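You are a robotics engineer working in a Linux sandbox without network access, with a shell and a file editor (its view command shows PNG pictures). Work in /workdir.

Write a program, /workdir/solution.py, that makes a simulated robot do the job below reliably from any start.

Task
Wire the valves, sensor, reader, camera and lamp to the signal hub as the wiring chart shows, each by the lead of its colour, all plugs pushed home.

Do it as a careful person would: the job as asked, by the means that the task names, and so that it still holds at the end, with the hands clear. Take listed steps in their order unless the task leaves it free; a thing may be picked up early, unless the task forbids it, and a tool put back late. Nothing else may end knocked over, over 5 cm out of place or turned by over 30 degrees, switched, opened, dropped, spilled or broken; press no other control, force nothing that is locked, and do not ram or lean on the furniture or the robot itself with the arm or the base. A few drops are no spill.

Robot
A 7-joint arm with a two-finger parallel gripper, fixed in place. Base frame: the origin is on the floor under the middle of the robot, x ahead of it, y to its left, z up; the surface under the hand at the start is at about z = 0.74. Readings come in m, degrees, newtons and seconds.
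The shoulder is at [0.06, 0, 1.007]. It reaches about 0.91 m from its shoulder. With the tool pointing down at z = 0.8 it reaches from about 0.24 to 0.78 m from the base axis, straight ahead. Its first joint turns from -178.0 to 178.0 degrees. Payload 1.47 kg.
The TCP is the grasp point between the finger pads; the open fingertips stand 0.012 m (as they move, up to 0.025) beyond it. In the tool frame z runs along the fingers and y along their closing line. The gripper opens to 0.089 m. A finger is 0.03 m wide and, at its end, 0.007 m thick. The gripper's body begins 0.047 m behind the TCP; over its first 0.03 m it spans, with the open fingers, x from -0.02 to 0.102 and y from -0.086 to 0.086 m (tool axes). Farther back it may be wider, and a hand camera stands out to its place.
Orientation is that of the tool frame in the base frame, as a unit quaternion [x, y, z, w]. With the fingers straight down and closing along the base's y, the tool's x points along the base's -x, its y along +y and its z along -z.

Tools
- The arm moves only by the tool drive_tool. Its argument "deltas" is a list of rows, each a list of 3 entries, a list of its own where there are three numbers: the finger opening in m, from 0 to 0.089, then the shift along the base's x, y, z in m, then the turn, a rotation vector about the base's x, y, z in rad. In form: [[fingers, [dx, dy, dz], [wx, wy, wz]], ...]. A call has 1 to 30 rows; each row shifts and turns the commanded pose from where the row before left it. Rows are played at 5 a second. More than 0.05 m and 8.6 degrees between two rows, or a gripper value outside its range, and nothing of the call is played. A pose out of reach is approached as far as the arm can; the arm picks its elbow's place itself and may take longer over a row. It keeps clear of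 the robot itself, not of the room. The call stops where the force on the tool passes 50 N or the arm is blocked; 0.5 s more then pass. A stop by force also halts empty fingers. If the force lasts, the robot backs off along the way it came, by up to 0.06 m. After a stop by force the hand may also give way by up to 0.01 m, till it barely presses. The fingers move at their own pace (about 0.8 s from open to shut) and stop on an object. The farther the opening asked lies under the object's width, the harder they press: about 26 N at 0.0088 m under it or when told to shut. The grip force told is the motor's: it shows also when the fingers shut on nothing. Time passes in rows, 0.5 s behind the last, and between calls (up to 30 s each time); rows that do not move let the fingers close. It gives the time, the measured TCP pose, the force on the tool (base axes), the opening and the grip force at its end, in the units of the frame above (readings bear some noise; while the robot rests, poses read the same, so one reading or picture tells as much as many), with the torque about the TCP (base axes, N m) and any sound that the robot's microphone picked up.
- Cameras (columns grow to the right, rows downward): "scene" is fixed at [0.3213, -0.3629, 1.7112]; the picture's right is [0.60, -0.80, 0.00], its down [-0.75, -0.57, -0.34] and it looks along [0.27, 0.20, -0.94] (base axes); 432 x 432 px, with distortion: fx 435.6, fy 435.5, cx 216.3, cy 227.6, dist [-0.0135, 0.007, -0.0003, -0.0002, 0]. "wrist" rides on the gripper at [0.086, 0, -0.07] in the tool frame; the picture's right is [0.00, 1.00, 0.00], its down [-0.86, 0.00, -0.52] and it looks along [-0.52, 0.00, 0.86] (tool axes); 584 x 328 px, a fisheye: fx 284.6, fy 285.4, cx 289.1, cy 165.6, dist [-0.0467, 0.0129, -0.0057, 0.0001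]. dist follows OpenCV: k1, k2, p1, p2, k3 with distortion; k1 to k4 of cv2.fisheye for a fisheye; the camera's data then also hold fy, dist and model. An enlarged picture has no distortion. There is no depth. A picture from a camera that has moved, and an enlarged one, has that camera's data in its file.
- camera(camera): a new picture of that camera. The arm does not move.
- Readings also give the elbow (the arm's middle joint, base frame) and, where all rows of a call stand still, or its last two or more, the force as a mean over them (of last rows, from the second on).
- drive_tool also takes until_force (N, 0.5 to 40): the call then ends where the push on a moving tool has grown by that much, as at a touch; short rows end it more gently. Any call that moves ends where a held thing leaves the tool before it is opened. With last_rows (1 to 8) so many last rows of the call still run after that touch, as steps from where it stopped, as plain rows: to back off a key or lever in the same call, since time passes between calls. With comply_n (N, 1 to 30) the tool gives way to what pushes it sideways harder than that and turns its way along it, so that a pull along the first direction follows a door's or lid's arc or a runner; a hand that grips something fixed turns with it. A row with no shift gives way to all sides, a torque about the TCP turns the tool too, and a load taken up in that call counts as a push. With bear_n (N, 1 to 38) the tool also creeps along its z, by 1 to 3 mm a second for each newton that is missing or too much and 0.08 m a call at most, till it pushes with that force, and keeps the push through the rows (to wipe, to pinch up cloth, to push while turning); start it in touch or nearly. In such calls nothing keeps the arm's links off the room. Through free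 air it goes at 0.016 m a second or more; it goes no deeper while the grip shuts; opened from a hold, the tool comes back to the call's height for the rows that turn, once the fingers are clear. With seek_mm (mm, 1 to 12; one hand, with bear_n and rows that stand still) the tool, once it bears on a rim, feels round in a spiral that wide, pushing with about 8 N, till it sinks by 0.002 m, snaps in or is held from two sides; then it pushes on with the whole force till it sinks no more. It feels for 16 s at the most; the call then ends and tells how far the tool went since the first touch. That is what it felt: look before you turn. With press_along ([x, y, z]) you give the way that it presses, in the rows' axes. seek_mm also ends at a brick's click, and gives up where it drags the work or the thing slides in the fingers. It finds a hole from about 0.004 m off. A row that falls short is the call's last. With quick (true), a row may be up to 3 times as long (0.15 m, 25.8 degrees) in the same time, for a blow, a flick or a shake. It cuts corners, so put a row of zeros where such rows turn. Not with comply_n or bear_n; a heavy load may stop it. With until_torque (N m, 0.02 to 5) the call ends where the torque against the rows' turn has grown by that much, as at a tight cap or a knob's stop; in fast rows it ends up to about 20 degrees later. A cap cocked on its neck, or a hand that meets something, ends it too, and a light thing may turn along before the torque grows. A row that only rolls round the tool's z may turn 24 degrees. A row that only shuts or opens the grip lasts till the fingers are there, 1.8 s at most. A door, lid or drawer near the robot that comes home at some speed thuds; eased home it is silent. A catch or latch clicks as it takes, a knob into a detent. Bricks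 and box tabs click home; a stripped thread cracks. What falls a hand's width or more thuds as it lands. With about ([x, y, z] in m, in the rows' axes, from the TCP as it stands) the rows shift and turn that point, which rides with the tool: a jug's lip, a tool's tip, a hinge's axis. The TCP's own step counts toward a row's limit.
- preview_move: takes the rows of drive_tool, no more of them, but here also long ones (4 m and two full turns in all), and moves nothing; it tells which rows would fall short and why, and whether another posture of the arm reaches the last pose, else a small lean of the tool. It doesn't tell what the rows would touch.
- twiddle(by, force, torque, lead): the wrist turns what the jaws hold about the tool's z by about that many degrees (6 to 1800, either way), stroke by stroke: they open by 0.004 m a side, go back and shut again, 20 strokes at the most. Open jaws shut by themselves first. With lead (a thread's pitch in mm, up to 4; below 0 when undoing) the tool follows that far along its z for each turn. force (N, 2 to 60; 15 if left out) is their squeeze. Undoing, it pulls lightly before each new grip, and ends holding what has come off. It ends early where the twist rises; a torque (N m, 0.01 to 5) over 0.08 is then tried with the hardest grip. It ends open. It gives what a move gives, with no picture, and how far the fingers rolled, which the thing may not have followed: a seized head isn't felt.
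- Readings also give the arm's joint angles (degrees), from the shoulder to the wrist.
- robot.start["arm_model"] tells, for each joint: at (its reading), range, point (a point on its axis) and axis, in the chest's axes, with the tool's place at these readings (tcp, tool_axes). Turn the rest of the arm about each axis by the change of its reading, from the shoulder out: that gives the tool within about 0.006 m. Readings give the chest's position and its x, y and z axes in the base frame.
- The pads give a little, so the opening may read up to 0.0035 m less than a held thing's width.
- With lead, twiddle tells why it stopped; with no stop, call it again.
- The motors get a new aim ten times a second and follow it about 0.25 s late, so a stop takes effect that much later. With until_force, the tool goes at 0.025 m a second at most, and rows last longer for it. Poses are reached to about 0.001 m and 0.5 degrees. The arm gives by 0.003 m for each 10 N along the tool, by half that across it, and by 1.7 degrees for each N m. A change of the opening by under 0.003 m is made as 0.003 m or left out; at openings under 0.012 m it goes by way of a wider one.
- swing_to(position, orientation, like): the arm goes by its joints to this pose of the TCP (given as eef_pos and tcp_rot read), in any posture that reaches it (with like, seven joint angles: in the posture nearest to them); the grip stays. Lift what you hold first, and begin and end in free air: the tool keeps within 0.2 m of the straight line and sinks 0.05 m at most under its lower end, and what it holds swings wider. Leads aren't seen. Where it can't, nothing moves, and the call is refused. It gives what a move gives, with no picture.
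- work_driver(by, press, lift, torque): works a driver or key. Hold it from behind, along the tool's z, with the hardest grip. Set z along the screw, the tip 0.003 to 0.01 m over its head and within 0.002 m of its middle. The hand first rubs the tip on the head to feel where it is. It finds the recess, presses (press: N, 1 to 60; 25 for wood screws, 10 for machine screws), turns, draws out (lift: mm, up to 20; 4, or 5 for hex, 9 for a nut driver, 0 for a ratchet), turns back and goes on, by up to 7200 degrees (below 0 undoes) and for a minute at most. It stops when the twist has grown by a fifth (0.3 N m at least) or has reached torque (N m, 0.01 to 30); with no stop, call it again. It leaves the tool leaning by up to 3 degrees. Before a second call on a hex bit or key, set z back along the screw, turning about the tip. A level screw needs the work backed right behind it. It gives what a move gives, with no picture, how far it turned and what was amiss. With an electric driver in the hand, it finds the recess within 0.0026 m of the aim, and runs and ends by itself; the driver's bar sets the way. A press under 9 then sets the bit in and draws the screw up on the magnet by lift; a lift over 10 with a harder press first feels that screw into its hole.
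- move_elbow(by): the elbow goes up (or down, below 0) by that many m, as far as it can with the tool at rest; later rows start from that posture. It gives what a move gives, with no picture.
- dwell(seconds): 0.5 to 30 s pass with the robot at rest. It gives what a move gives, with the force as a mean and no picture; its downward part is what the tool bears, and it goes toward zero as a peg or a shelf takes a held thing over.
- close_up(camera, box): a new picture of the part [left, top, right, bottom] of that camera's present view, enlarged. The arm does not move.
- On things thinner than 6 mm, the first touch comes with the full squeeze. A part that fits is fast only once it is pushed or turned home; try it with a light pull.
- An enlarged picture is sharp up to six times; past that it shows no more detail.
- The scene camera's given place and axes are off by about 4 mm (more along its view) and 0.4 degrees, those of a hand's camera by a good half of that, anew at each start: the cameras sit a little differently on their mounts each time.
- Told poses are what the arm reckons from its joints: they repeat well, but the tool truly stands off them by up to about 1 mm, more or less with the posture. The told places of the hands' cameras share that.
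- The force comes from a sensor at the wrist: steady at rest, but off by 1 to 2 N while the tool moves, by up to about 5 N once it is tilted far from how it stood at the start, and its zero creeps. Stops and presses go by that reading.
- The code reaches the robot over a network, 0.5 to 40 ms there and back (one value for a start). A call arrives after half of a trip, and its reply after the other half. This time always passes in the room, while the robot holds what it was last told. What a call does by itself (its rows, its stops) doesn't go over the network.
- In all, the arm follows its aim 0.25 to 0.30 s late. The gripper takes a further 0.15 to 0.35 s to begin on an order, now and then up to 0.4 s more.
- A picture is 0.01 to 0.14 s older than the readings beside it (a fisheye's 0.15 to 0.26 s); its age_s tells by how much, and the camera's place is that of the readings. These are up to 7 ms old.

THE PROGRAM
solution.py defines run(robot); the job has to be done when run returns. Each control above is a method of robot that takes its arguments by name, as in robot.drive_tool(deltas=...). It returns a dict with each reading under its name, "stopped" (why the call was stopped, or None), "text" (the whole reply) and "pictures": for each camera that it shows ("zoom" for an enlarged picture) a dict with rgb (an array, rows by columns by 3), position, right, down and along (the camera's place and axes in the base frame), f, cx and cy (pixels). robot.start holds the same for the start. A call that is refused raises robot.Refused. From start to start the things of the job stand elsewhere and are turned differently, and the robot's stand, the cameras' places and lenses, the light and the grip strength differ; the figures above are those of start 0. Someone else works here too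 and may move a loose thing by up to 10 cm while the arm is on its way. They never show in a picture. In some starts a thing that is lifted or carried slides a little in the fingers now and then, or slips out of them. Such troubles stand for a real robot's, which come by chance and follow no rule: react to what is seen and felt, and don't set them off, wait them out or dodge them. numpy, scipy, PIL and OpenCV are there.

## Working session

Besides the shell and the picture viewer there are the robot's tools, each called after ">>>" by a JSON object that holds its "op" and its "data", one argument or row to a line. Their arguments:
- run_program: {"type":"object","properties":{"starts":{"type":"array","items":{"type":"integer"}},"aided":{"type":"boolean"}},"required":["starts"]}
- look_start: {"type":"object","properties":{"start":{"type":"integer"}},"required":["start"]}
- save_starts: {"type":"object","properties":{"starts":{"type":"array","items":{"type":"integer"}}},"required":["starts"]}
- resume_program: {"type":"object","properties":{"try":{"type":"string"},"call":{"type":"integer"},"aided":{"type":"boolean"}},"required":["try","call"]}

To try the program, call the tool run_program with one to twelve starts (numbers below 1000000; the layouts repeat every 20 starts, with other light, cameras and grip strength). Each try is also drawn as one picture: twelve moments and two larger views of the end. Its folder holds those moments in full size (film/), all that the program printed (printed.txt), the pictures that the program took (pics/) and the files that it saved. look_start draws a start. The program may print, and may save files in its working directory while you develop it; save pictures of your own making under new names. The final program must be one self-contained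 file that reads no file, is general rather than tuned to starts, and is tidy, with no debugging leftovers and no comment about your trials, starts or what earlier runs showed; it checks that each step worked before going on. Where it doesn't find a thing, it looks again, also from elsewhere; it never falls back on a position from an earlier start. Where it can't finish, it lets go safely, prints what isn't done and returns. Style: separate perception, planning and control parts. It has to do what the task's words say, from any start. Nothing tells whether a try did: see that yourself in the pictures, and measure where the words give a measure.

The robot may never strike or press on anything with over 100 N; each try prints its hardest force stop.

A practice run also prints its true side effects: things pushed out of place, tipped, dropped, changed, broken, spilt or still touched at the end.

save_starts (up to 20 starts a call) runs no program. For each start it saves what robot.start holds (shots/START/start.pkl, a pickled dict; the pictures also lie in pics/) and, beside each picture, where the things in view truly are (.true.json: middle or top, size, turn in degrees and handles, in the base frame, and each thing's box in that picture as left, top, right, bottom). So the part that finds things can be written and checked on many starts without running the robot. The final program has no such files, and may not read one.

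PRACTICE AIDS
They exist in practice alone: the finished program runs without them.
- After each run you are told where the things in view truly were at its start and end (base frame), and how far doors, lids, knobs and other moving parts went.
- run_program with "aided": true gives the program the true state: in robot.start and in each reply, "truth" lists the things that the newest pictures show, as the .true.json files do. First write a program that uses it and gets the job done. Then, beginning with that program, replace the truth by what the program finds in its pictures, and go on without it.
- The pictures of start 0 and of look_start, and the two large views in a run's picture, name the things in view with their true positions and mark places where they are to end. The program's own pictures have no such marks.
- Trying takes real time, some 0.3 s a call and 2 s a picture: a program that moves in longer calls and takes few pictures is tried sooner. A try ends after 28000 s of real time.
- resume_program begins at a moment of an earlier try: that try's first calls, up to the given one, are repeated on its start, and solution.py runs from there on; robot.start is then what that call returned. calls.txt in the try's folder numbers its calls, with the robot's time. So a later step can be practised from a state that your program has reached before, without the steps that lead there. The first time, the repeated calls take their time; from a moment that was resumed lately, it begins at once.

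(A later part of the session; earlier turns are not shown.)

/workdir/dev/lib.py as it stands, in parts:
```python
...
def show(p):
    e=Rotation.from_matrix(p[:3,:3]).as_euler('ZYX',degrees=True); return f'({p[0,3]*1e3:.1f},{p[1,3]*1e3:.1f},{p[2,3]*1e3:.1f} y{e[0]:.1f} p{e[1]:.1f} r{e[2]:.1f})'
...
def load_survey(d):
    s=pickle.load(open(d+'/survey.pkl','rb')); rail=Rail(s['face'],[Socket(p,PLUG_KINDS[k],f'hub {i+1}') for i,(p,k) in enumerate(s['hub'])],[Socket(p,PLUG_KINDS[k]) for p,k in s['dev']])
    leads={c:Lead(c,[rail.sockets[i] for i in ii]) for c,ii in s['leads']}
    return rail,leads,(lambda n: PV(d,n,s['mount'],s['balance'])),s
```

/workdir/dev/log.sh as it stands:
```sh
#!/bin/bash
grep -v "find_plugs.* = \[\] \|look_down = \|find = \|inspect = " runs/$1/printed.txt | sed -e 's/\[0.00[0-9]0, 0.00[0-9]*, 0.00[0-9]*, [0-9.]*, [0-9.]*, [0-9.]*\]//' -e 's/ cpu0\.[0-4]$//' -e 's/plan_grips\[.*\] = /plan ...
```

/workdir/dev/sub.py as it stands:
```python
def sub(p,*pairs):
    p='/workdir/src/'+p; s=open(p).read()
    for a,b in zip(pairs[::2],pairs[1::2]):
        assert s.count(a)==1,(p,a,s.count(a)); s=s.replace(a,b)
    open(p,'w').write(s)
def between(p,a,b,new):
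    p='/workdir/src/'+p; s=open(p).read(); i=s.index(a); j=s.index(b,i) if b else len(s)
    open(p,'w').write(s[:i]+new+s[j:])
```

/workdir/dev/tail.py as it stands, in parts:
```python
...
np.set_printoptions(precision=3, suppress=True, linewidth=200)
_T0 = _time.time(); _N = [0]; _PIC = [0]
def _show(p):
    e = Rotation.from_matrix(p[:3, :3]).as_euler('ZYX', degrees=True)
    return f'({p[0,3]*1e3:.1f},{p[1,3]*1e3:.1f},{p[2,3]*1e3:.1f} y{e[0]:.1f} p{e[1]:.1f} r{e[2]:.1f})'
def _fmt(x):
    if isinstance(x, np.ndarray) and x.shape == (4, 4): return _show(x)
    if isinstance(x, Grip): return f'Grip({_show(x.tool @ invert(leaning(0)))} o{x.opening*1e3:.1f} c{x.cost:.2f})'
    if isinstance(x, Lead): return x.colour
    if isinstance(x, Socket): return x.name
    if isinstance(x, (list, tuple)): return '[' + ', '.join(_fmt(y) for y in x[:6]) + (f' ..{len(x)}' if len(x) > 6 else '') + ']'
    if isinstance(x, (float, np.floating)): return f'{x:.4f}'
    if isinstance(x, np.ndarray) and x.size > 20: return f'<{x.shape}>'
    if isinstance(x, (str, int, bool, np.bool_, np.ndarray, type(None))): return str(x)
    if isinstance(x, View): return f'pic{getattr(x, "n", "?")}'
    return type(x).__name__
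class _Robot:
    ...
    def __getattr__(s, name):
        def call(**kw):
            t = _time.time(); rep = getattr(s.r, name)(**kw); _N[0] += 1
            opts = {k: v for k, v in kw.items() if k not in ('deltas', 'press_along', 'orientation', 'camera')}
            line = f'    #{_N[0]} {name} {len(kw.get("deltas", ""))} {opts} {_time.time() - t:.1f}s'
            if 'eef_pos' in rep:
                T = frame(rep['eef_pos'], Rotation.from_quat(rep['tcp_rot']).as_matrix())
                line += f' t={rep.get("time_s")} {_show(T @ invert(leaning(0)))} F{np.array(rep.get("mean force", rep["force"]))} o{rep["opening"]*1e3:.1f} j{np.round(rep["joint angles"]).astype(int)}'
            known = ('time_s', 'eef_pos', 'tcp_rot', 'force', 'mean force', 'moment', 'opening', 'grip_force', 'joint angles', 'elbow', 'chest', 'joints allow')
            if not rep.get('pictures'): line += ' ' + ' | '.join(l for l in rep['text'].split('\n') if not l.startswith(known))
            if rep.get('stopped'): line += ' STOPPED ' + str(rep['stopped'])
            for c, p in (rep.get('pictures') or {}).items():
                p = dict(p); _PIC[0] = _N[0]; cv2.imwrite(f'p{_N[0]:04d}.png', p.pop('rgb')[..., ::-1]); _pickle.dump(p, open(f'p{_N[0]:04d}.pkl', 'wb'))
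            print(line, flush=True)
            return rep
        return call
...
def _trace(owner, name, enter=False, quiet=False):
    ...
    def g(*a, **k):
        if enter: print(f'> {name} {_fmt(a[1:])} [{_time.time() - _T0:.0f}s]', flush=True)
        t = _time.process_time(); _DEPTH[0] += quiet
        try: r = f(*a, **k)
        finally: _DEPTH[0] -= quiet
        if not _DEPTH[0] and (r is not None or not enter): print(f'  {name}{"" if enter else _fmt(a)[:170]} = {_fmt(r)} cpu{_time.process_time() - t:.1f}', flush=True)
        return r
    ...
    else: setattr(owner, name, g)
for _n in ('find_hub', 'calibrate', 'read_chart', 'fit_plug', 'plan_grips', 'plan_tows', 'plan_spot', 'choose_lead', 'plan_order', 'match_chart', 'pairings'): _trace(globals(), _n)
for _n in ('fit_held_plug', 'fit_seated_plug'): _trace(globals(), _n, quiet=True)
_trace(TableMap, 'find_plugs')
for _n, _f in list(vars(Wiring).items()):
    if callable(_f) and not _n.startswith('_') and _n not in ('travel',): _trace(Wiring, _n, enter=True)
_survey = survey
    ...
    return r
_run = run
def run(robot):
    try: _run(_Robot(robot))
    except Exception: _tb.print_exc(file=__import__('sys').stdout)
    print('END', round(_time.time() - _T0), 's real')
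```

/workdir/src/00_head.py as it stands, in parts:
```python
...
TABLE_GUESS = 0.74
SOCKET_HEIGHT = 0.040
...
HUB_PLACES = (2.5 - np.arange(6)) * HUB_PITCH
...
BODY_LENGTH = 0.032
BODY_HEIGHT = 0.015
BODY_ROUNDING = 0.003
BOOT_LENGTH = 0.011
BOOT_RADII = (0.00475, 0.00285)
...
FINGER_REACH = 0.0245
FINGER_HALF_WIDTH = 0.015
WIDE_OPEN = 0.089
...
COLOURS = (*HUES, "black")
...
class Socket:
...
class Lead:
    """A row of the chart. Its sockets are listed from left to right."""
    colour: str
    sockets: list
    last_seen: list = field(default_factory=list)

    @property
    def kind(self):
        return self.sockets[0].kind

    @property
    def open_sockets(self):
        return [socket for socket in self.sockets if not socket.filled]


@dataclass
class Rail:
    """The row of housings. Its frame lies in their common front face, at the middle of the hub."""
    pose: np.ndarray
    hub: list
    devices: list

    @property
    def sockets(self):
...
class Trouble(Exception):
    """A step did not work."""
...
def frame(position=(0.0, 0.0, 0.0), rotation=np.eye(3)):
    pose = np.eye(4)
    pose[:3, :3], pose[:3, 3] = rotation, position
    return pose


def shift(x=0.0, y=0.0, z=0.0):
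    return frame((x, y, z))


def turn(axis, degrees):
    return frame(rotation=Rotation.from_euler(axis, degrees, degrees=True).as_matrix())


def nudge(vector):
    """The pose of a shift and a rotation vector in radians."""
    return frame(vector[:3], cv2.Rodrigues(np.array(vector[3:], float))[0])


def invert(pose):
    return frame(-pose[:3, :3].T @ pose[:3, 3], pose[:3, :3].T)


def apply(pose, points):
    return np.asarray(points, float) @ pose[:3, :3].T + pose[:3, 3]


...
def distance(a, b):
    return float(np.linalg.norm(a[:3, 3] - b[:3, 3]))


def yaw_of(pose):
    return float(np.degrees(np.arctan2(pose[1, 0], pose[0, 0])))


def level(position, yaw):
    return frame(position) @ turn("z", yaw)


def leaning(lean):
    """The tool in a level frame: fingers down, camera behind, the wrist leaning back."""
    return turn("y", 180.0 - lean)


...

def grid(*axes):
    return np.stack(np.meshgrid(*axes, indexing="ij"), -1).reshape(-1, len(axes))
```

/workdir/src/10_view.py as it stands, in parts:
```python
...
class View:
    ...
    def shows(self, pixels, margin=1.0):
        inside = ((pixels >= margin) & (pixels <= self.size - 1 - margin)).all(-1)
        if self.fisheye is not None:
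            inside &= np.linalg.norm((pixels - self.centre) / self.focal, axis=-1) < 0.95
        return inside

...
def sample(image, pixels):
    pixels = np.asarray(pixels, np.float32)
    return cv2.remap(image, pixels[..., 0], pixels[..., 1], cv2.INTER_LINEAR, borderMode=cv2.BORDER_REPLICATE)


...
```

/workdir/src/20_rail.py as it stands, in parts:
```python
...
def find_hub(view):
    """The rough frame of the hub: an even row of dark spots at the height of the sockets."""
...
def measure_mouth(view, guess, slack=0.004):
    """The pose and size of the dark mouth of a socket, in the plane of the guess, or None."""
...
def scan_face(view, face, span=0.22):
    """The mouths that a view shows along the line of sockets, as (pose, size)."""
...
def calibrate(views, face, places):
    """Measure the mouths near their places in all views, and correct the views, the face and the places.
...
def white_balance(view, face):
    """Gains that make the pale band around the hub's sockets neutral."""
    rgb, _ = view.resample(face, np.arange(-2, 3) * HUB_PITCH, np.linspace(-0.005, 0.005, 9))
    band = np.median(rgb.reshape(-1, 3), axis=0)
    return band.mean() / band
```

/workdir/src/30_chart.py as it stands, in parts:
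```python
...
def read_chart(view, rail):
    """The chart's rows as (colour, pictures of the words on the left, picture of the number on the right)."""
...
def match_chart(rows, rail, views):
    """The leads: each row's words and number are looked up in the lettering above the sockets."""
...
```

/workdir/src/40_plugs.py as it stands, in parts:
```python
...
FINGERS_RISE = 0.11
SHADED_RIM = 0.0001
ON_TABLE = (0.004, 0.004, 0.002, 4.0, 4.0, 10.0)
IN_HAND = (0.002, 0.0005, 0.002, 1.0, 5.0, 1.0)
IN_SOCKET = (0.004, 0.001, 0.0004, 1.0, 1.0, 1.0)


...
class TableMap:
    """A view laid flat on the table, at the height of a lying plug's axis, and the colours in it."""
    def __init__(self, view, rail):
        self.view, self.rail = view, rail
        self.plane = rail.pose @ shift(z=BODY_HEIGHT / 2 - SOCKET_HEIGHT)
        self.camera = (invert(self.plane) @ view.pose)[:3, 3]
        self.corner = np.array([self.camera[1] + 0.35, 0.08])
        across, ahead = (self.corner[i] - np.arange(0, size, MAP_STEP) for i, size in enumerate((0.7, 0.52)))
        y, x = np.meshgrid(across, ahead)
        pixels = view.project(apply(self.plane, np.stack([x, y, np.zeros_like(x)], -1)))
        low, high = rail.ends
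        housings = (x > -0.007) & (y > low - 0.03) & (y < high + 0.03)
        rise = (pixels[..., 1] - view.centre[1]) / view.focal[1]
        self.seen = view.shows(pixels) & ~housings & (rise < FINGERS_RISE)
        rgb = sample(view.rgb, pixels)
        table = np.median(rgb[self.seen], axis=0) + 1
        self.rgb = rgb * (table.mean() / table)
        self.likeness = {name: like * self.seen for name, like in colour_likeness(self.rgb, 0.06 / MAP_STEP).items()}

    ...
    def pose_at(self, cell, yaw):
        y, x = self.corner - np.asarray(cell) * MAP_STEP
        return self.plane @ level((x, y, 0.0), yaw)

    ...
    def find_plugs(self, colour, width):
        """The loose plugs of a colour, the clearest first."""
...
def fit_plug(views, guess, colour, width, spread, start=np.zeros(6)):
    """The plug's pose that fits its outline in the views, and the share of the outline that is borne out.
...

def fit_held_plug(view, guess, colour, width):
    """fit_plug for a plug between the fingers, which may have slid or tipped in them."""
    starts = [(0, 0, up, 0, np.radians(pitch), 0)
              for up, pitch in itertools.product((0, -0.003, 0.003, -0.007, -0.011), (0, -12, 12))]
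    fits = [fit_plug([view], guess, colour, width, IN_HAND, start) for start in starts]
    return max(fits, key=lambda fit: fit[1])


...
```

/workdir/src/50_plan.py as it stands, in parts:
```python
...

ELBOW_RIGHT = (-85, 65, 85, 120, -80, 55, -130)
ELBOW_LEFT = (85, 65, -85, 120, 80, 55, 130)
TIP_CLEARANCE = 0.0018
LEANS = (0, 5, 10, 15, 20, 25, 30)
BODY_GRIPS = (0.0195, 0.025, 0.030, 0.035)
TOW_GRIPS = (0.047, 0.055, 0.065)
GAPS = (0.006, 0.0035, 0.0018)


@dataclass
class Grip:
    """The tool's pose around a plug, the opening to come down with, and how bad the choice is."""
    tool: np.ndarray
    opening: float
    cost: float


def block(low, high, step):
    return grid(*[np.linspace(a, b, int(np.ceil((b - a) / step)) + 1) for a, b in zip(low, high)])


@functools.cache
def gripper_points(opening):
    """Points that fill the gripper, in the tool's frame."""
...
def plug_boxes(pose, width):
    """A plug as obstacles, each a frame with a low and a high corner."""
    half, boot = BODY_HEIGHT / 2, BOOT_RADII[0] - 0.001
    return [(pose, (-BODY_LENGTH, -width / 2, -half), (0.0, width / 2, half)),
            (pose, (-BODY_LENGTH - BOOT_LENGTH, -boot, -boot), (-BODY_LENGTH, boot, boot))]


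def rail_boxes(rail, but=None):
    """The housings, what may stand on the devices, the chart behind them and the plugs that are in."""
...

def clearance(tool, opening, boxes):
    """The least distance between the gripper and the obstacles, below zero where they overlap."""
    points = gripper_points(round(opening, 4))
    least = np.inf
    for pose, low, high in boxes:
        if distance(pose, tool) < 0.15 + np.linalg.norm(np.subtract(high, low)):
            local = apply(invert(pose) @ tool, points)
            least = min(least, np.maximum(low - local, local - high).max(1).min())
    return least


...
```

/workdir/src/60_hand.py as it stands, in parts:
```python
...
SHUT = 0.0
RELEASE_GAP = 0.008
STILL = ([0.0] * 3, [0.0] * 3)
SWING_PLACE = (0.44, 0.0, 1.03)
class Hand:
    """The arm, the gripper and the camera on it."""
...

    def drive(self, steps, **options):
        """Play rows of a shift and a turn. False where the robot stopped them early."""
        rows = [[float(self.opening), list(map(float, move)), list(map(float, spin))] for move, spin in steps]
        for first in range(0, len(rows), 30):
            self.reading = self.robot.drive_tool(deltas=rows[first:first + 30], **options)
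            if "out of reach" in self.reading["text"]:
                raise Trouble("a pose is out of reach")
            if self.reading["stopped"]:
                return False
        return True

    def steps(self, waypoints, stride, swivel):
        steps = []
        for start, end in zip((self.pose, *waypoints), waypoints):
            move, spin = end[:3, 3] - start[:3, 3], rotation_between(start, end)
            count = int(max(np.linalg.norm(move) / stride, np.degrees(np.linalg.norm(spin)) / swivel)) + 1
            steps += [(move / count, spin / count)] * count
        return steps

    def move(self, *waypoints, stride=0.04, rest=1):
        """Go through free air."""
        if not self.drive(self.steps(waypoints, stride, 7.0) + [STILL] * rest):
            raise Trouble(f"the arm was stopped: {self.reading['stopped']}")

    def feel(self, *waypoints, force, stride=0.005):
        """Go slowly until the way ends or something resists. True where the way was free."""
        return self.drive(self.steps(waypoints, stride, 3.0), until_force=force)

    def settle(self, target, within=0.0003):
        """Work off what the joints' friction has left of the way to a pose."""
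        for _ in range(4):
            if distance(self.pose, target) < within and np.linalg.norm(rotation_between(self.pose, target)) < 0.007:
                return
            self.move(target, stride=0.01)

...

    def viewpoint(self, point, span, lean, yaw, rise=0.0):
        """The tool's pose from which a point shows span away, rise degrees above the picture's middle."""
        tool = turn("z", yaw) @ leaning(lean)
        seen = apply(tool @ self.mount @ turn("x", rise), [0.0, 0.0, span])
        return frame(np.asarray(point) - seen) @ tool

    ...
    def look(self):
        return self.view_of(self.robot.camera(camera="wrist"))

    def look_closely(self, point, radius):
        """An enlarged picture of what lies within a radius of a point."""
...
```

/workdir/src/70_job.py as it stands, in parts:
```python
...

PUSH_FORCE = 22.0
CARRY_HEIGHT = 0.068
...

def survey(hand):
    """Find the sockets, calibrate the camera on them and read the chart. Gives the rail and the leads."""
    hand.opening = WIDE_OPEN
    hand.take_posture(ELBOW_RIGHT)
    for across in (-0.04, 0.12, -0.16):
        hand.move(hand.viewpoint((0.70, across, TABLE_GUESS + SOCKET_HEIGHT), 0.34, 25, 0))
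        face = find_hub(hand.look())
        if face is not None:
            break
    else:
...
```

```bash
cd /workdir/dev && cp -r ../src ../src_v1 && python - <<'E'
from sub import *
sub('00_head.py','''    last_seen: list = field(default_factory=list)
''','''    last_seen: list = field(default_factory=list)
    tows: int = 0
    missed_grips: int = 0
''','''def grid(*axes):''','''def flattened(pose):
    return level(pose[:3, 3], yaw_of(pose))


def wrapped(degrees):
    return (degrees + 180) % 360 - 180


def grid(*axes):''')
sub('40_plugs.py','''ON_TABLE = (0.004, 0.004, 0.002, 4.0, 4.0, 10.0)
IN_HAND = (0.002, 0.0005, 0.002, 1.0, 5.0, 1.0)
IN_SOCKET = (0.004, 0.001, 0.0004, 1.0, 1.0, 1.0)
''','''ON_TABLE = (0.004, 0.004, 0.00001, 0.01, 0.01, 10.0)
ON_CORDS = (0.004, 0.004, 0.004, 4.0, 6.0, 10.0)
IN_HAND = (0.001, 0.001, 0.001, 0.3, 1.0, 0.3)
SLID_IN_HAND = (0.004, 0.001, 0.004, 0.3, 8.0, 0.3)
IN_SOCKET = (0.004, 0.001, 0.0005, 1.0, 2.0, 2.0)
''')
between('40_plugs.py','def fit_held_plug',None,'''def best_fit(view, guess, lead, spread, starts):
    fits = [fit_plug([view], guess, lead.colour, lead.kind.width, spread, start) for start in starts]
    return max(fits, key=lambda fit: fit[1])


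def fit_lying_plug(views, guess, lead, table):
    """fit_plug for a loose plug: flat on the table, unless the views agree that it lies on something."""
    plug, share = fit_plug(views, guess, lead.colour, lead.kind.width, ON_CORDS)
    ends = apply(plug, [(0.0, 0.0, 0.0), (-BODY_LENGTH, 0.0, 0.0)])[:, 2] - BODY_HEIGHT / 2 - table
    if len(views) > 1 and ends.max() > 0.0025:
        return plug, share
    flat = level((*plug[:2, 3], table + BODY_HEIGHT / 2), yaw_of(plug))
    return fit_plug(views[-1:], flat, lead.colour, lead.kind.width, ON_TABLE)


def fit_held_plug(view, guess, lead):
    """fit_plug for a plug between the fingers: as it was taken, unless it has clearly slid or tipped."""
    taken = best_fit(view, guess, lead, IN_HAND, [np.zeros(6)])
    starts = [(0, 0, up, 0, np.radians(pitch), 0)
              for up, pitch in itertools.product((0, -0.003, 0.003, -0.007, -0.011), (0, -12, 12))]
    slid = best_fit(view, guess, lead, SLID_IN_HAND, starts)
    return slid if slid[1] > 1.15 * taken[1] else taken


def fit_seated_plug(view, mouth, lead):
    """fit_plug for a plug in a socket, which may stand out of it."""
    return best_fit(view, mouth, lead, IN_SOCKET, [(-gap, 0, 0, 0, 0, 0) for gap in (0.0, 0.003, 0.006, 0.009)])


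def clutter_at(maps, points, colours=COLOURS, unseen=0.0):
    """How surely something lies or hangs at each point: all maps that show it must show the same colour."""
    readings = []
    for table_map in maps:
        cells = table_map.cells(points)[None]
        likeness = np.array([sample(table_map.likeness[colour], cells)[0] for colour in colours])
        readings.append(np.where(sample(table_map.seen, cells)[0] > 0.99, likeness, np.nan))
    return np.nan_to_num(np.fmin.reduce(readings), nan=unseen).max(0)


''')
sub('40_plugs.py','''        self.seen = view.shows(pixels) & ~housings & (rise < FINGERS_RISE)
        rgb = sample(view.rgb, pixels)
        table = np.median(rgb[self.seen], axis=0) + 1
''','''        self.seen = np.float32(view.shows(pixels) & ~housings & (rise < FINGERS_RISE))
        rgb = sample(view.rgb, pixels)
        table = np.median(rgb[self.seen > 0], axis=0) + 1
''')

between('50_plan.py','ELBOW_RIGHT =','def block(','''ELBOW_RIGHT = (-85, 65, 85, 120, -80, 55, -130)
ELBOW_LEFT = (85, 65, -85, 120, 80, 55, 130)
TWIST_LIMIT = 20.0
OVER_TABLE = 0.0018
OVER_CORDS = 0.0048
BEST_LEAN = 17.0
BODY_GRIPS = (0.0195, 0.025, 0.030, 0.035)
TOW_GRIPS = (0.004, 0.012, 0.020, 0.028, 0.037, 0.049, 0.055)
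GAPS = (0.006, 0.0035, 0.0018)
RELEASE_GAP = 0.008


@dataclass
class Grip:
    """The tool's pose around a plug, the opening to come down with, the thickness that the fingers
    should shut on, and how bad the choice is."""
    tool: np.ndarray
    opening: float
    thickness: float
    cost: float


''')
between('50_plan.py','def clearance(',None,'''def least_distance(points, boxes):
    """How near points come to the obstacles, below zero where they are inside one."""
    least, middle = np.inf, frame(points.mean(0))
    for pose, low, high in boxes:
        if distance(pose, middle) < 0.15 + np.linalg.norm(np.subtract(high, low)):
            local = apply(invert(pose), points)
            least = min(least, np.maximum(low - local, local - high).max(1).min())
    return least


def clearance(tool, opening, boxes):
    return least_distance(apply(tool, gripper_points(round(opening, 4))), boxes)


def least_lean(point):
    """The lean that the arm needs to get the tool out to a place."""
    return float(np.interp(np.hypot(point[0], point[1]), (0.75, 0.84), (0.0, 20.0)))


def in_reach(tool):
    outward = np.degrees(np.arcsin(tool[:2, 2] @ tool[:2, 3] / np.linalg.norm(tool[:2, 3])))
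    return np.linalg.norm(tool[:2, 3]) < 0.755 + 0.0045 * outward


def bearing(point):
    return float(np.degrees(np.arctan2(point[1], point[0])))


def room_to_turn(posture, tools):
    """How many degrees the last joint has to spare at the worst of these poses."""
    twists = [wrapped(bearing(tool[:3, 3]) - yaw_of(tool @ turn("z", 90)) + 90) for tool in tools]
    return TWIST_LIMIT + (min(twists) if posture is ELBOW_RIGHT else -max(twists))


def choose_posture(tools, present):
    """The side for the elbow that leaves the last joint room for all these poses."""
    if present is not None and room_to_turn(present, tools) > 5:
        return present
    return max((ELBOW_RIGHT, ELBOW_LEFT), key=lambda posture: room_to_turn(posture, tools))


def tool_around(plug, floor, back, lean, side=0.0):
    """The tool with its fingertips on both sides of a plug, their middle this far back from its front,
    their lowest corner no lower than floor."""
    underside = apply(plug, [-min(back, BODY_LENGTH), 0, 0])[2] - BODY_HEIGHT / 2
    height = max(floor, underside + 0.0005) + FINGER_HALF_WIDTH * np.sin(np.radians(lean)) - plug[2, 3]
    return flattened(plug) @ shift(-back, side, height) @ leaning(lean) @ shift(z=-FINGER_REACH)


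def contact_share(tool, plug):
    """How much of the flat of the plug's side the pads cover."""
    flat = BODY_HEIGHT / 2 - BODY_ROUNDING
    side = block((BODY_ROUNDING - BODY_LENGTH, 0, -flat), (-BODY_ROUNDING, 0, flat), 0.001)
    local = apply(invert(tool) @ plug, side)
    return float(np.mean((np.abs(local[:, 0]) < FINGER_HALF_WIDTH) & (local[:, 2] < FINGER_REACH - 0.001)))


def thickness_at(back, width):
    """What the fingers shut on when their middle is this far back from a plug's front."""
    on_boot = back - FINGER_HALF_WIDTH - BODY_LENGTH
    return width if on_boot < 0 else 2 * float(np.interp(on_boot, (0, BOOT_LENGTH), BOOT_RADII))


class Surroundings:
    """A loose plug and what is around it: solid things as boxes, cords as clutter in the maps."""

    def __init__(self, plug, lead, rail, boxes, maps):
        self.plug, self.lead, self.rail, self.boxes = plug, lead, rail, boxes
        self.axes = np.arange(-0.085, 0.025, 0.002), np.arange(-0.032, 0.0321, 0.001), np.arange(0.002, 0.045, 0.002)
        ground = level((*plug[:2, 3], rail.table), yaw_of(plug))
        points = grid(*self.axes)
        others = [colour for colour in COLOURS if colour != lead.colour]
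        rows = points.reshape(len(self.axes[0]), -1, 3)
        own, foreign = (np.concatenate([clutter_at(maps, apply(ground, row), colours) for row in rows])
                        for colours in ([lead.colour], others))
        beside = np.abs(points[:, 1]) > np.where(points[:, 0] > -BODY_LENGTH - 0.004, lead.kind.width / 2, 0.005) + 0.003
        clutter = np.maximum(own * beside, foreign)
        self.points, self.clutter = points[clutter > 0.1], clutter[clutter > 0.1]

    def cords(self, back, lean, right, left):
        """How much cord lies on the table, and how much hangs above it, where the fingers come down
        between right and left of the plug's axis; each from 0 to 1."""
        x, y, z = self.points.T
        swept = (np.abs(x + back + z * np.tan(np.radians(lean))) < FINGER_HALF_WIDTH + 0.002) & (y > -right) & (y < left)
        return (min(self.clutter[swept & (z < 0.003)].sum() / 12, 1.0),
                min(self.clutter[swept & (z > 0.013)].sum() / 40, 1.0))

    def grips(self, back, lean):
        """The ways to come down around the plug at one place and lean."""
        thickness = thickness_at(back, self.lead.kind.width)
        for left, right, height in itertools.product(GAPS, GAPS, (OVER_TABLE, OVER_CORDS)):
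            tool = tool_around(self.plug, self.rail.table + height, back, lean, (left - right) / 2)
            opening = thickness + left + right
            room = clearance(tool, opening, self.boxes)
            if room > 0.0 and in_reach(tool):
                lying, hanging = self.cords(back, lean, *(thickness / 2 + gap + 0.007 for gap in (right, left)))
                cost = (0.0005 / min(left, right, room + 0.0005) + 0.0001 / max(left, right) + 1.5 * hanging
                        + (0.8 * lying if height == OVER_TABLE else 0.1 * lying))
                yield Grip(tool, opening, thickness, cost)


def plan_grip(around, socket):
    """The best grip by which a plug can be taken and pushed into a socket, or None."""
    plug, fixed, grips = around.plug, rail_boxes(around.rail, but=socket), []
    for back, lean in itertools.product(BODY_GRIPS, (5, 10, 15, 20, 25)):
        tool = tool_around(plug, around.rail.table + OVER_TABLE, back, lean)
        seated = socket.pose @ invert(plug) @ tool
        if (not in_reach(seated) or room_to_turn(choose_posture([tool, seated], None), [tool, seated]) < 0
                or clearance(seated, around.lead.kind.width + RELEASE_GAP, fixed) < 0.002):
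            continue
        for grip in around.grips(back, lean):
            share = contact_share(grip.tool, plug)
            grip.cost += 0.7 * (0.7 - share) + 0.015 * abs(lean - BEST_LEAN)
            if share > 0.15:
                grips.append(grip)
    return min(grips, key=lambda grip: grip.cost, default=None)


def plan_tow(around):
    """The best grip for dragging a plug out into the open, by its body or its boot, or None."""
    grips = []
    for back, lean in itertools.product(TOW_GRIPS, (0, 7, 14)):
        for grip in around.grips(back, lean):
            on_boot = grip.thickness < around.lead.kind.width
            corner = apply(grip.tool, (-FINGER_HALF_WIDTH, 0.0, FINGER_REACH))[2] - around.plug[2, 3]
            grip.cost += 0.15 + 60 * max(corner + 0.002, 0.0) if on_boot else 0.0
            if on_boot or contact_share(grip.tool, around.plug) > 0.12:
                grips.append(grip)
    return min(grips, key=lambda grip: grip.cost, default=None)


def plan_spot(around, grip, table_map, posture):
    """Where to lay a towed plug: near by, pointing at the rail, with room for the fingers on both sides."""
    lead, rail = around.lead, around.rail
    here, hold = invert(rail.pose) @ around.plug, invert(flattened(around.plug)) @ grip.tool
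    others = [colour for colour in COLOURS if colour != lead.colour]
    under = block((-0.045, -0.011, 0.0), (0.012, 0.011, 0.0), 0.003)
    beside = block((-0.040, -0.024, 0.0), (0.0, 0.024, 0.0), 0.003)
    anchors = [socket.pose @ shift(-BODY_LENGTH) for socket in lead.sockets if socket.filled]
    spots = []
    for ahead, left, straighten in grid(np.arange(-0.12, 0.07, 0.012), np.arange(-0.1, 0.11, 0.01), (0, 0.4, 0.7, 1)):
        yaw = yaw_of(here) * (1 - straighten)
        place = (here[0, 3] + ahead, here[1, 3] + left, BODY_HEIGHT / 2 - SOCKET_HEIGHT)
        spot = rail.pose @ level(place, yaw)
        if place[0] < -0.06 and all(distance(spot, anchor) < 0.28 for anchor in anchors):
            clutter = sum(clutter_at([table_map], apply(spot, zone), others, 1.0).mean() for zone in (under, beside))
            spots.append((4 * clutter + 4 * np.hypot(ahead, left) + 0.01 * abs(yaw), spot))
    for _, spot in sorted(spots, key=lambda entry: entry[0]):
        tool = spot @ hold
        if (in_reach(tool) and room_to_turn(posture, [tool]) > 0 and clearance(tool, grip.opening, around.boxes) > 0.001
                and least_distance(apply(spot, np.vstack([under, beside])), around.boxes) > 0.003):
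            return spot
    raise Trouble(f"there is no free place for the {lead.colour} plug")


def plan_order(leads, rail):
    """The order in which the cords come to lie over the fewest plugs that are still to be taken."""
    def trouble(order):
        return sum(covered_by[a][b] for a, b in itertools.combinations(order, 2))

    covered_by = {lead: {other: sum(rail.along(lead.sockets[1].pose) - 0.015 < rail.along(plug)
                                    < rail.along(lead.sockets[0].pose) + 0.015 for plug in other.last_seen)
                         for other in leads} for lead in leads}
    return min(itertools.permutations(leads), key=trouble)


def pairings(lead, rail):
    """Which plug may go to which socket, the longest way first: the cord then opens out, and the
    other plug stays where it lies. The left plug belongs to the left socket."""
    pairs = zip(sorted(lead.last_seen, key=lambda plug: -rail.along(plug)), lead.open_sockets)
    return sorted(pairs, key=lambda pair: -abs(rail.along(pair[0]) - rail.along(pair[1].pose)))


''')

sub('60_hand.py','RELEASE_GAP = 0.008\n','')
between('60_hand.py','    def drive(','    def steps(','''    @property
    def snapped(self):
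        return "snap" in str(self.reading.get("heard", ""))

    def drive(self, steps, **options):
        """Play rows of a shift and a turn. False where the robot stopped them early."""
        rows = [[float(self.opening), list(map(float, move)), list(map(float, spin))] for move, spin in steps]
        for first in range(0, len(rows), 30):
            self.reading = self.robot.drive_tool(deltas=rows[first:first + 30], **options)
            if "out of reach" in self.reading["text"]:
                self.posture = None
                raise Trouble("a pose is out of reach")
            if self.reading["stopped"]:
                return False
        return True

''')
between('60_hand.py','    def settle(','    def viewpoint(','''    def slide(self, held, target):
        """Shift, without turning, until something held is at a place. The joints then keep their
        direction, and their play does not show."""
        self.move(frame(target[:3, 3] - (self.pose @ held)[:3, 3]) @ self.pose, stride=0.005)

    def set_fingers(self, opening):
        self.opening = opening
        self.drive([STILL] * 3)

    def retire(self):
        """Go high over the table and well back from the rail."""
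        rise = frame((0.0, 0.0, max(0.92 - self.pose[2, 3], 0.0)))
        self.move(frame((-0.04, 0.0, 0.0)) @ rise @ self.pose, frame(SWING_PLACE) @ leaning(20), rest=0)

    def take_posture(self, posture):
        """Bring the elbow to one side."""
        if posture is self.posture:
            return
        if distance(self.pose, frame(SWING_PLACE)) > 0.1:
            self.retire()
        orientation = Rotation.from_matrix(leaning(20)[:3, :3]).as_quat()
        try:
            self.reading = self.robot.swing_to(position=list(SWING_PLACE), orientation=list(orientation), like=list(posture))
        except self.robot.Refused as refusal:
            raise Trouble(f"the arm could not change its posture: {refusal}") from refusal
        self.posture = posture

    def travel(self, tool):
        """Go to a pose with empty fingers, over the top of the plugs and cords, and come to rest for a picture."""
        self.take_posture(choose_posture([tool], self.posture))
        self.move(tool, rest=2)

''')

between('70_job.py','PUSH_FORCE =',None,'''PUSH_FORCES = (22.0, 32.0)
CARRY_HEIGHT = 0.068
EASY_GRIP = 0.9
HOME_GAP = 0.002


def survey(hand, offset):
    """Find the sockets, calibrate the camera on them and read the chart. Gives the rail and the leads.
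    offset shifts the places from which it looks."""
    hand.opening, hand.mount_error, hand.balance = WIDE_OPEN, np.zeros(6), np.ones(3)
    for across in (-0.04, 0.12, -0.16):
        hand.travel(hand.viewpoint((0.70, across + offset, TABLE_GUESS + SOCKET_HEIGHT), 0.34, 25, 0))
        face = find_hub(hand.look())
        if face is not None:
            break
    else:
        raise Trouble("the hub was not found")

    def look_at(place, span, lean, yaw, radius):
        point = apply(face, place)
        hand.travel(hand.viewpoint(point + [0.0, offset, 0.0], span, lean, yaw_of(face) + yaw, rise=6.0))
        return hand.look_closely(point, radius)

    chart = look_at((0.14, 0.0, 0.15), 0.46, 45, 0, 0.23)
    views = [look_at((0.0, across, 0.0), span, lean, yaw, 0.15) for across, span, lean, yaw in (
        (0.0, 0.32, 44, 0), (0.0, 0.22, 28, 0), (0.0, 0.30, 3, 0), (0.0, 0.27, 28, -32), (0.23, 0.25, 33, 0),
        (-0.23, 0.25, 33, 0), (0.0, 0.27, 28, 35))]
    _, face, places, _ = calibrate(views, face, HUB_PLACES)
    face = face @ shift(y=places.mean())
    places = list(places - places.mean())
    for pose, _ in itertools.chain(*(scan_face(view, face) for view in views)):
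        place = (invert(face) @ pose)[1, 3]
        if np.abs(np.subtract(places, place)).min() > 0.02:
            places.append(place)
    hand.mount_error, face, places, kinds = calibrate(views, face, places)
    hand.balance = white_balance(views[1], face)
    sockets = [Socket(face @ shift(y=place), kind) for place, kind in zip(places, kinds)]
    rail = Rail(face, sockets[:len(HUB_PLACES)], [socket for socket in sockets[len(HUB_PLACES):] if socket.kind])
    for number, socket in enumerate(rail.hub, 1):
        socket.name = f"hub {number}"
    chart.pose = chart.told @ nudge(hand.mount_error)
    chart.rgb *= hand.balance
    rows = read_chart(chart, rail)
    if len(rows) != len(rail.hub) or len(rows) > len(rail.devices):
        raise Trouble("the chart's rows and the devices' sockets do not tally")
    leads = match_chart(rows, rail, views)
    rail.devices = [socket for socket in rail.devices if any(socket in lead.sockets for lead in leads)]
    return rail, leads


class Wiring:
    """Plugs the leads in, one end after the other."""

    def __init__(self, hand, rail, leads):
        self.hand, self.rail, self.leads = hand, rail, leads

    # ---- looking ----

    def look_down(self, point):
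        """The wide picture of the table around a point, from as steeply above as the arm can."""
        point = (min(point[0], self.rail.pose[0, 3] - 0.05), point[1], self.rail.table)
        self.hand.opening = 0.03
        self.hand.travel(self.hand.viewpoint(point, 0.27, least_lean(point), bearing(point), rise=12.0))
        return TableMap(self.hand.look(), self.rail)

    def loose_plugs(self, table_map, lead, least_score):
        """The plugs of a lead that a map shows, but for those that are in a socket."""
        seated = [table_map.pose_at(table_map.cells(socket.pose[:3, 3]), 0.0) for socket in lead.sockets if socket.filled]
        return [pose for score, pose in table_map.find_plugs(lead.colour, lead.kind.width)
                if score > least_score and all(distance(pose, other) > 0.02 for other in seated)][:len(lead.open_sockets)]

    def scan_table(self):
        for across in (-0.24, 0.0, 0.22):
            table_map = self.look_down(apply(self.rail.pose, (-0.11, across, 0.0)))
            for lead in self.leads:
                lead.last_seen = max(lead.last_seen, self.loose_plugs(table_map, lead, 0.72), key=len)

    def find(self, lead):
        """Look for the lead's loose plugs, first where they were last seen. Gives the map that shows them."""
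        places = lead.last_seen or [socket.pose @ shift(-0.1) for socket in lead.sockets]
        middle = np.mean([pose[:3, 3] for pose in places], axis=0)
        best, best_map = [], None
        for offset in ((-0.02, 0, 0), (0.03, 0.05, 0), (-0.12, -0.05, 0), (-0.05, 0.18, 0), (-0.05, -0.18, 0)):
            table_map = self.look_down(middle + offset)
            found = self.loose_plugs(table_map, lead, 0.55)
            if len(found) > len(best):
                best, best_map = found, table_map
            if len(best) == len(lead.open_sockets):
                break
        lead.last_seen = best
        if not best:
            raise Trouble(f"no loose {lead.colour} plug was found")
        return best_map

    def inspect(self, lead, plug, socket, table_map):
        """Look at a lying plug from aside, from above and from behind. Gives its surroundings."""
        hand, rail = self.hand, self.rail
        middle, boxes = apply(plug, (-0.03, 0.0, 0.0)), rail_boxes(rail)
        lean = max(least_lean(middle), 12.0)
        behind = frame((0.0, 0.0, 0.07)) @ tool_around(plug, rail.table, 0.02, lean)
        if not in_reach(behind) or clearance(behind, hand.opening, boxes) < 0.005:
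            behind = hand.viewpoint(middle, 0.2, lean, bearing(middle), rise=6.0)
        posture = choose_posture([behind, socket.pose @ leaning(lean)], hand.posture)
        hand.take_posture(posture if room_to_turn(posture, [behind]) > 0 else choose_posture([behind], hand.posture))
        beside = middle - [0.0, np.copysign(0.1, middle[1]), 0.0]
        views = []
        for tool in (hand.viewpoint(beside, 0.22, lean, bearing(beside), rise=12.0),
                     hand.viewpoint(middle, 0.25, least_lean(middle), bearing(middle), rise=14.0), behind):
            hand.travel(tool)
            views.append(hand.look_closely(middle, 0.065))
        plug, _ = fit_lying_plug(views[1:2], plug, lead, rail.table)
        plug, share = fit_lying_plug(views, plug, lead, rail.table)
        if share < 0.45:
            raise Trouble(f"the {lead.colour} plug is not where it seemed to be")
        for other in self.leads:
            for pose in self.loose_plugs(table_map, other, 0.65):
                if distance(pose, plug) < 0.06:
                    pose = fit_lying_plug(views[1:2], pose, other, rail.table)[0]
                if other is not lead or distance(pose, plug) > 0.012:
                    boxes += plug_boxes(pose, other.kind.width)
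        return Surroundings(plug, lead, rail, boxes, [TableMap(view, rail) for view in views])

    def plug_at(self, lead, socket):
        """The pose of the lead's plug in a socket, or None where none shows there."""
        hand = self.hand
        hand.travel(frame((-0.01, 0.0, 0.065)) @ tool_around(socket.pose, 0.0, 0.02, BEST_LEAN))
        view = hand.look_closely(apply(socket.pose, (-0.02, 0.0, 0.0)), 0.04)
        plug, share = fit_seated_plug(view, socket.pose, lead)
        return plug if share > 0.5 else None

    # ---- handling a plug ----

    def take(self, lead, plug, grip):
        """Shut the fingers on a plug. Gives its pose in the tool's frame."""
        hand = self.hand
        hand.opening = grip.opening
        hand.move(grip.tool @ shift(z=-0.065), grip.tool @ shift(z=-0.05), stride=0.02, rest=0)
        hand.feel(grip.tool @ shift(z=-0.022), force=4.0)
        if not hand.feel(frame(grip.tool[:3, 3], hand.pose[:3, :3]), force=3.0, stride=0.003):
            if (invert(grip.tool) @ hand.pose)[2, 3] < -0.005:
                raise Trouble(f"a finger came down on something beside the {lead.colour} plug")
            hand.move(hand.pose @ shift(z=-0.0012))
        hand.set_fingers(SHUT)
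        slack = 0.0015 if grip.thickness == lead.kind.width else 0.004
        if abs(hand.width - grip.thickness) > slack:
            raise Trouble(f"the fingers did not shut on the {lead.colour} plug alone")
        held = invert(hand.pose) @ plug
        return shift(held[0, 3], 0.0, held[2, 3]) @ turn("y", np.degrees(np.arctan2(-held[2, 0], held[0, 0])))

    def lead_along(self, held, path, force=6.0):
        """Take the held plug through poses in the rail's frame, stopping if its cord holds it back."""
        if not self.hand.feel(*[self.rail.pose @ pose @ invert(held) for pose in path], force=force, stride=0.02):
            raise Trouble("the plug was lost or held back on its way")

    def place_of(self, held):
        return invert(self.rail.pose) @ self.hand.pose @ held

    def lay(self, held, spot, height):
        """Carry the held plug at a height over the table to a spot, and lower it there."""
        here, there = self.place_of(held), invert(self.rail.pose) @ spot
        up = height - SOCKET_HEIGHT
        self.lead_along(held, [level((min(here[0, 3], -0.04), here[1, 3], up), yaw_of(here)),
                               level((*there[:2, 3], up), yaw_of(there))])
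        self.hand.feel(spot @ invert(held), force=3.0)

    def let_go(self):
        hand = self.hand
        if hand.opening == SHUT:
            hand.set_fingers(hand.width + RELEASE_GAP)
        hand.move(hand.pose @ shift(z=-0.06), stride=0.02)

    def tow(self, around, grip, table_map):
        """Draw a plug out from where it is hemmed in and lay it in the open."""
        hand, lead = self.hand, around.lead
        hand.take_posture(choose_posture([grip.tool], hand.posture))
        spot = plan_spot(around, grip, table_map, hand.posture)
        lead.tows += 1
        lead.missed_grips = 0
        try:
            held = self.take(lead, around.plug, grip)
            here = self.place_of(held)
            back = 0.04 * (abs(yaw_of(here)) < 75)
            self.lead_along(held, [here @ shift(z=0.006), here @ shift(-back, 0.0, 0.008)])
            self.lay(held, spot, 0.035)
        finally:
            self.let_go()

    # ---- plugging in ----

    def carry(self, lead, held, socket):
        """Bring the held plug over the other plugs to its socket."""
        here, up = self.place_of(held), CARRY_HEIGHT - SOCKET_HEIGHT
        before, along = -lead.kind.tip - 0.021, self.rail.along(socket.pose)
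        back = min(here[0, 3], before - 0.01)
        self.lead_along(held, [level((back, here[1, 3], up), yaw_of(here)), shift(back, along, up), shift(before, along, up)])

    def aim(self, lead, held, socket):
        """From just before and below the socket, measure the plug in the fingers and the mouth in one picture."""
        hand = self.hand
        self.lead_along(held, [shift(-lead.kind.tip - 0.021, self.rail.along(socket.pose), -0.009)])
        hand.drive([STILL])
        view = hand.look_closely(apply(hand.pose @ held, (-0.008, 0.0, 0.004)), 0.038)
        plug, share = fit_held_plug(view, hand.pose @ held, lead)
        if share < 0.25 or abs(hand.width - lead.kind.width) > 0.002:
            raise Trouble(f"the {lead.colour} plug does not sit well in the fingers")
        mouth = measure_mouth(view, socket.pose, 0.004)
        return invert(hand.pose) @ plug, socket.pose if mouth is None else mouth[0]

    def push_home(self, lead, held, mouth, search):
        """Push the held plug into a mouth, feeling round for it by search. True where it went all the way."""
        hand, tip, inward = self.hand, lead.kind.tip, mouth[:3, 0]
        hand.move(mouth @ shift(-tip - 0.013) @ invert(held), stride=0.01)
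        for gap in (0.008, 0.003):
            hand.slide(held @ shift(tip), mouth @ shift(-gap))
        free = hand.force
        for force in PUSH_FORCES:
            feeling = {"seek_mm": round(1000 * search)} if search and force == PUSH_FORCES[0] else {}
            hand.drive([STILL] * (2 if feeling else 12), bear_n=force, press_along=list(inward), **feeling)
            snapped, gap = hand.snapped, -(invert(mouth) @ hand.pose @ held)[0, 3]
            if snapped or gap > tip - 0.003:
                break
        self.ease_off(free, inward)
        return snapped or gap < 0.0005

    def ease_off(self, free, inward):
        """Give way until the arm presses only lightly, so that it does not spring when it lets go."""
        for _ in range(5):
            load = self.hand.force - free + 1.5 * inward
            if np.linalg.norm(load) < 3.0:
                return
            self.hand.drive([(0.00028 * load, np.zeros(3)), STILL, STILL])

    def withdraw(self, lead, held):
        here = self.place_of(held)
        self.lead_along(held, [shift(min(-lead.kind.tip - 0.008 - here[0, 3], 0.0)) @ here], force=20.0)

    def insert(self, lead, held, socket):
        for search in (0.0, 0.003, 0.006):
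            held, mouth = self.aim(lead, held, socket)
            if self.push_home(lead, held, mouth, search):
                return
            self.withdraw(lead, held)
        raise Trouble(f"the {lead.colour} plug did not go into {socket.name}")

    def plug_in(self, around, grip, socket):
        """Take a loose plug and push it into a socket; where that fails, lay it back."""
        hand, lead = self.hand, around.lead
        hand.take_posture(choose_posture([grip.tool, socket.pose @ invert(around.plug) @ grip.tool], hand.posture))
        held = None
        try:
            held = self.take(lead, around.plug, grip)
            self.carry(lead, held, socket)
            self.insert(lead, held, socket)
        except Trouble:
            lead.missed_grips += 1
            if held is not None and hand.width > 0.005:
                self.lay(held, around.plug, CARRY_HEIGHT)
            raise
        finally:
            self.let_go()
        lead.last_seen = [pose for pose in lead.last_seen if distance(pose, around.plug) > 0.012]
        lead.tows = lead.missed_grips = 0
        self.check(lead, socket)

    def check(self, lead, socket):
        """See whether a socket's plug is home, and put it in again if it stands out."""
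        for _ in range(3):
            plug = self.plug_at(lead, socket)
            socket.filled = plug is not None and (invert(socket.pose) @ plug)[0, 3] > -HOME_GAP
            if socket.filled or plug is None:
                return
            width = lead.kind.width
            try:
                held = self.take(lead, plug, Grip(tool_around(plug, 0.0, 0.021, BEST_LEAN), width + RELEASE_GAP, width, 0.0))
                self.withdraw(lead, held)
                self.insert(lead, held, socket)
            finally:
                self.let_go()

    # ---- the whole ----

    def advance(self, lead):
        """Plug in one more end of a lead, or clear the way for that."""
        table_map = self.find(lead)
        options = []
        for rank, (plug, socket) in enumerate(pairings(lead, self.rail)):
            around = self.inspect(lead, plug, socket, table_map)
            grip = plan_grip(around, socket)
            if grip is not None:
                cost = grip.cost + 0.3 * rank + 0.4 * lead.missed_grips
                options.append((cost, functools.partial(self.plug_in, around, grip, socket)))
                if cost < EASY_GRIP:
                    break
            grip = plan_tow(around)
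            if grip is not None:
                options.append((grip.cost + EASY_GRIP + 0.4 * lead.tows, functools.partial(self.tow, around, grip, table_map)))
        if not options:
            raise Trouble(f"there is no room to take a {lead.colour} plug")
        min(options, key=lambda option: option[0])[1]()

    def run(self):
        attempt(self.scan_table)
        order = plan_order(self.leads, self.rail)
        for _ in range(3):
            for lead in order:
                for _ in range(7):
                    if lead.open_sockets:
                        attempt(self.advance, lead)
            sockets = [(lead, socket) for lead in order for socket in lead.sockets]
            for lead, socket in sorted(sockets, key=lambda pair: self.rail.along(pair[1].pose)):
                attempt(self.check, lead, socket)
            if not any(lead.open_sockets for lead in order):
                return


def attempt(step, *arguments):
    """Do a step. Gives its result, or None after telling what went wrong."""
    try:
        return step(*arguments)
    except Trouble as trouble:
        print(f"Setback: {trouble}.")
        return None


def run(robot):
    hand = Hand(robot)
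    found = next(filter(None, (attempt(survey, hand, offset) for offset in (0.0, 0.03, -0.03, 0.06))), None)
    if found is None:
        print("Not done: the sockets and the chart could not be made out, so nothing is wired.")
    else:
        rail, leads = found
        Wiring(hand, rail, leads).run()
        missing = [f"the {lead.colour} plug into {socket.name}" for lead in leads for socket in lead.open_sockets]
        print(f"Not done: {', '.join(missing)}." if missing else "All plugs are home.")
    attempt(hand.retire)
''')
sub('60_hand.py','''return "snap" in str(self.reading.get("heard", ""))''','''return any(line.startswith("heard") and "snap" in line for line in self.reading["text"].splitlines())''')
E
python - <<'E'
p='/workdir/dev/tail.py'; s=open(p).read()
s=s.replace("""            print(line, flush=True)
            return rep""","""            if rep.get('pictures') and 'truth' in rep:
                _pickle.dump(rep['truth'], open(f't{_N[0]:04d}.pkl', 'wb'))
                if _COL[0]: line += ' TRUE ' + ' '.join(f"({t['centre'][0]*1e3:.0f},{t['centre'][1]*1e3:.0f},{t['centre'][2]*1e3:.0f} y{t.get('yaw',-90)+90:.0f} t{t.get('tilt')})" for t in rep['truth'] if t['name'] == _COL[0] + ' plug')
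            print(line, flush=True)
            return rep""")
s=s.replace("_PIC = [0]","_PIC = [0]; _COL = [None]")
s=s.replace("        if enter: print(","        if enter and len(a) > 1 and isinstance(a[1], Lead): _COL[0] = a[1].colour\n        if enter: print(")
s=s.replace("'fit_plug', 'plan_grips', 'plan_tows', 'plan_spot', 'choose_lead',","'plan_grip', 'plan_tow', 'plan_spot',")
s=s.replace("for _n in ('fit_held_plug', 'fit_seated_plug'): _trace(globals(), _n, quiet=True)\n_trace(TableMap, 'find_plugs')","for _n in ('best_fit', 'fit_lying_plug'): _trace(globals(), _n)")
s=s.replace("_n not in ('travel',)","_n not in ('look_down', 'loose_plugs', 'place_of', 'lead_along', 'ease_off')")
s=s.replace("def survey(hand):\n    r = _survey(hand)","def survey(hand, offset):\n    r = _survey(hand, offset)")
s=s.replace("""{_fmt(a)[:170]}""","""{_fmt(a)[:170]}""")
s=s.replace("""f'Grip({_show(x.tool @ invert(leaning(0)))} o{x.opening*1e3:.1f} c{x.cost:.2f})'""","""f'Grip({_show(x.tool @ invert(leaning(0)))} o{x.opening*1e3:.1f} t{x.thickness*1e3:.1f} c{x.cost:.2f})'
    if isinstance(x, Surroundings): return f'{x.lead.colour}@{_show(x.plug)}'""")
s=s.replace("_run = run\n","""_find_plugs = TableMap.find_plugs
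def _fp(self, colour, width):
    r = _find_plugs(self, colour, width)
    if colour == _COL[0]: print('  find_plugs', colour, _fmt(r))
    return r
TableMap.find_plugs = _fp
_run = run
""")
s=s.replace("    print('END',","    print('\\n' * 40 + 'END',")
open(p,'w').write(s)
E
cd .. && ./build.sh dev
```

```text
1496 solution.py
```

```bash
cd /workdir/dev && ../dev/log.sh 010_start1 160 2>/dev/null | head -0; cd /workdir; dev/log.sh 010_start1 170 | sed -n 283,304p; cat > dev/t12.py <<'E'
from lib import *
rail,leads,V,s=load_survey('../runs/010_start1')
import sys
wide,above,behind=[V(n) for n in map(int,sys.argv[2:5])]; lead=leads[sys.argv[1]]
m=TableMap(wide,rail)
for sc,p in m.find_plugs(lead.colour,lead.kind.width)[:2]:
    t=time.time()
    p,q=fit_lying_plug([above],p,lead,rail.table); print(show(p),q)
    p,q=fit_lying_plug([above,behind],p,lead,rail.table); print(show(p),q)
    boxes=rail_boxes(rail)
    for o in leads.values():
        for sc,pp in m.find_plugs(o.colour,o.kind.width):
            if sc>.65 and distance(pp,p)>.012: boxes+=plug_boxes(pp,o.kind.width)
    print('t',time.time()-t); t=time.time()
    a=Surroundings(p,lead,rail,boxes,[TableMap(v,rail) for v in (above,behind)]); print('t',time.time()-t,len(a.points)); t=time.time()
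    g=plan_grip(a,lead.sockets[1]); print('t',time.time()-t, g and (show(g.tool@invert(leaning(0))),g.opening,g.cost)); t=time.time()
    g=plan_tow(a); print('t',time.time()-t, g and (show(g.tool@invert(leaning(0))),g.opening,g.thickness,g.cost)); t=time.time()
    print(show(plan_spot(a,g,m,ELBOW_RIGHT)),time.time()-t)
E
```

```text
> plug_in [blue] [299s]
> find [blue] [299s]
> look_down [[0.623 0.097 0.747]] [299s]
    #111 drive_tool 6 {} 1.4s t=190.6 (618.9,97.5,924.5 y9.1 p-0.4 r0.2) F[ 0.   -0.21  0.08] o30.1 j[ 66  73 -99  92  73  98 142] 
    #112 camera 0 {} 1.9s
  find_plugs[TableMap, blue, 0.0150] = [[0.9941, (623.1,162.4,747.2 y12.0)], [0.9935, (624.2,-6.5,747.2 y-24.0)]]
  pairings[blue, [(623.1,162.4,747.2 y12.0), (624.2,-6.5,747.2 y-24.0)], Rail] = [[(624.2,-6.5,747.2 y-24.0), hub 1], [(623.1,162.4,747.2 y12.0), the blue lead's device]]
> inspect [blue, (624.2,-6.5,747.2 y-24.0), hub 1] [302s]
    #113 close_up 0 {'box': [121, 0, 269, 148]} 2.1s
  fit_plug[[pic113], (624.2,-6.5,747.2 y-24.0), blue, 0.0150, ] = [(624.5,-6.7,744.8 y-24.5 p-0.3 r-0.7), 0.8381]
    #114 drive_tool 7 {} 1.4s t=193.4 (440.0,0.2,1029.4 y-0.1 p-19.9 r-0.1) F[ 0.2 -0.4  0.2] o30.1 j[  93   79 -132  138   66   95  128] 
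    #115 swing_to 0 {'position': [0.44, 0.0, 1.03], 'like': [-85, 65, 85, 120, -80, 55, -130]} 7.1s t=202.1 (440.5,0.3,1029.8 y0.2 p-20.0 r-0.3) F[-0.1 -0.3  0. ] o30.1 j
    #116 drive_tool 9 {} 2.1s t=204.5 (602.1,3.4,838.2 y-24.7 p-7.9 r0.2) F[ 0.8  -0.24 -0.59] o30.1 j[ -63   52   77  113  -65   62 -114] 
    #117 close_up 0 {'box': [194, 29, 388, 223]} 1.9s
  fit_plug[[pic117], (624.5,-6.7,744.8 y-24.5 p-0.3 r-0.7), blue, 0.0150, ] = [(625.2,-7.1,744.7 y-24.8 p-1.7 r-0.1), 0.9521]
  find_plugs[TableMap, red, 0.0150] = [[0.9915, (610.2,48.4,747.2 y12.0)]]
  fit_plug[[pic113], (610.2,48.4,747.2 y12.0), red, 0.0150, ] = [(610.7,47.5,745.5 y10.9 p-0.5 r0.1), 0.9586]
  find_plugs[TableMap, blue, 0.0150] = [[0.9783, (624.2,-6.5,747.2 y-24.0)]]
  find_plugs[TableMap, yellow, 0.0150] = [[0.9839, (666.5,-52.6,747.2 y-6.0)], [0.9823, (667.2,36.4,747.2 y12.0)]]
  fit_plug[[pic113], (666.5,-52.6,747.2 y-6.0), yellow, 0.0150, ] = [(665.4,-51.3,747.4 y-5.3 p2.9 r-0.9), 0.8933]
  fit_plug[[pic113], (667.2,36.4,747.2 y12.0), yellow, 0.0150, ] = [(667.5,37.8,746.3 y13.8 p2.4 r-1.3), 0.9091]
  plan_grips[(625.2,-7.1,744.7 y-24.8 p-1.7 r-0.1), blue, hub 1, Rail, [[(709.7,-96.1,739.7 y0.0), [0.0000, -0.3610, 0.0000], [0.2000, 0.3518, 0.0820]], [(709.7,-96.1,739
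```

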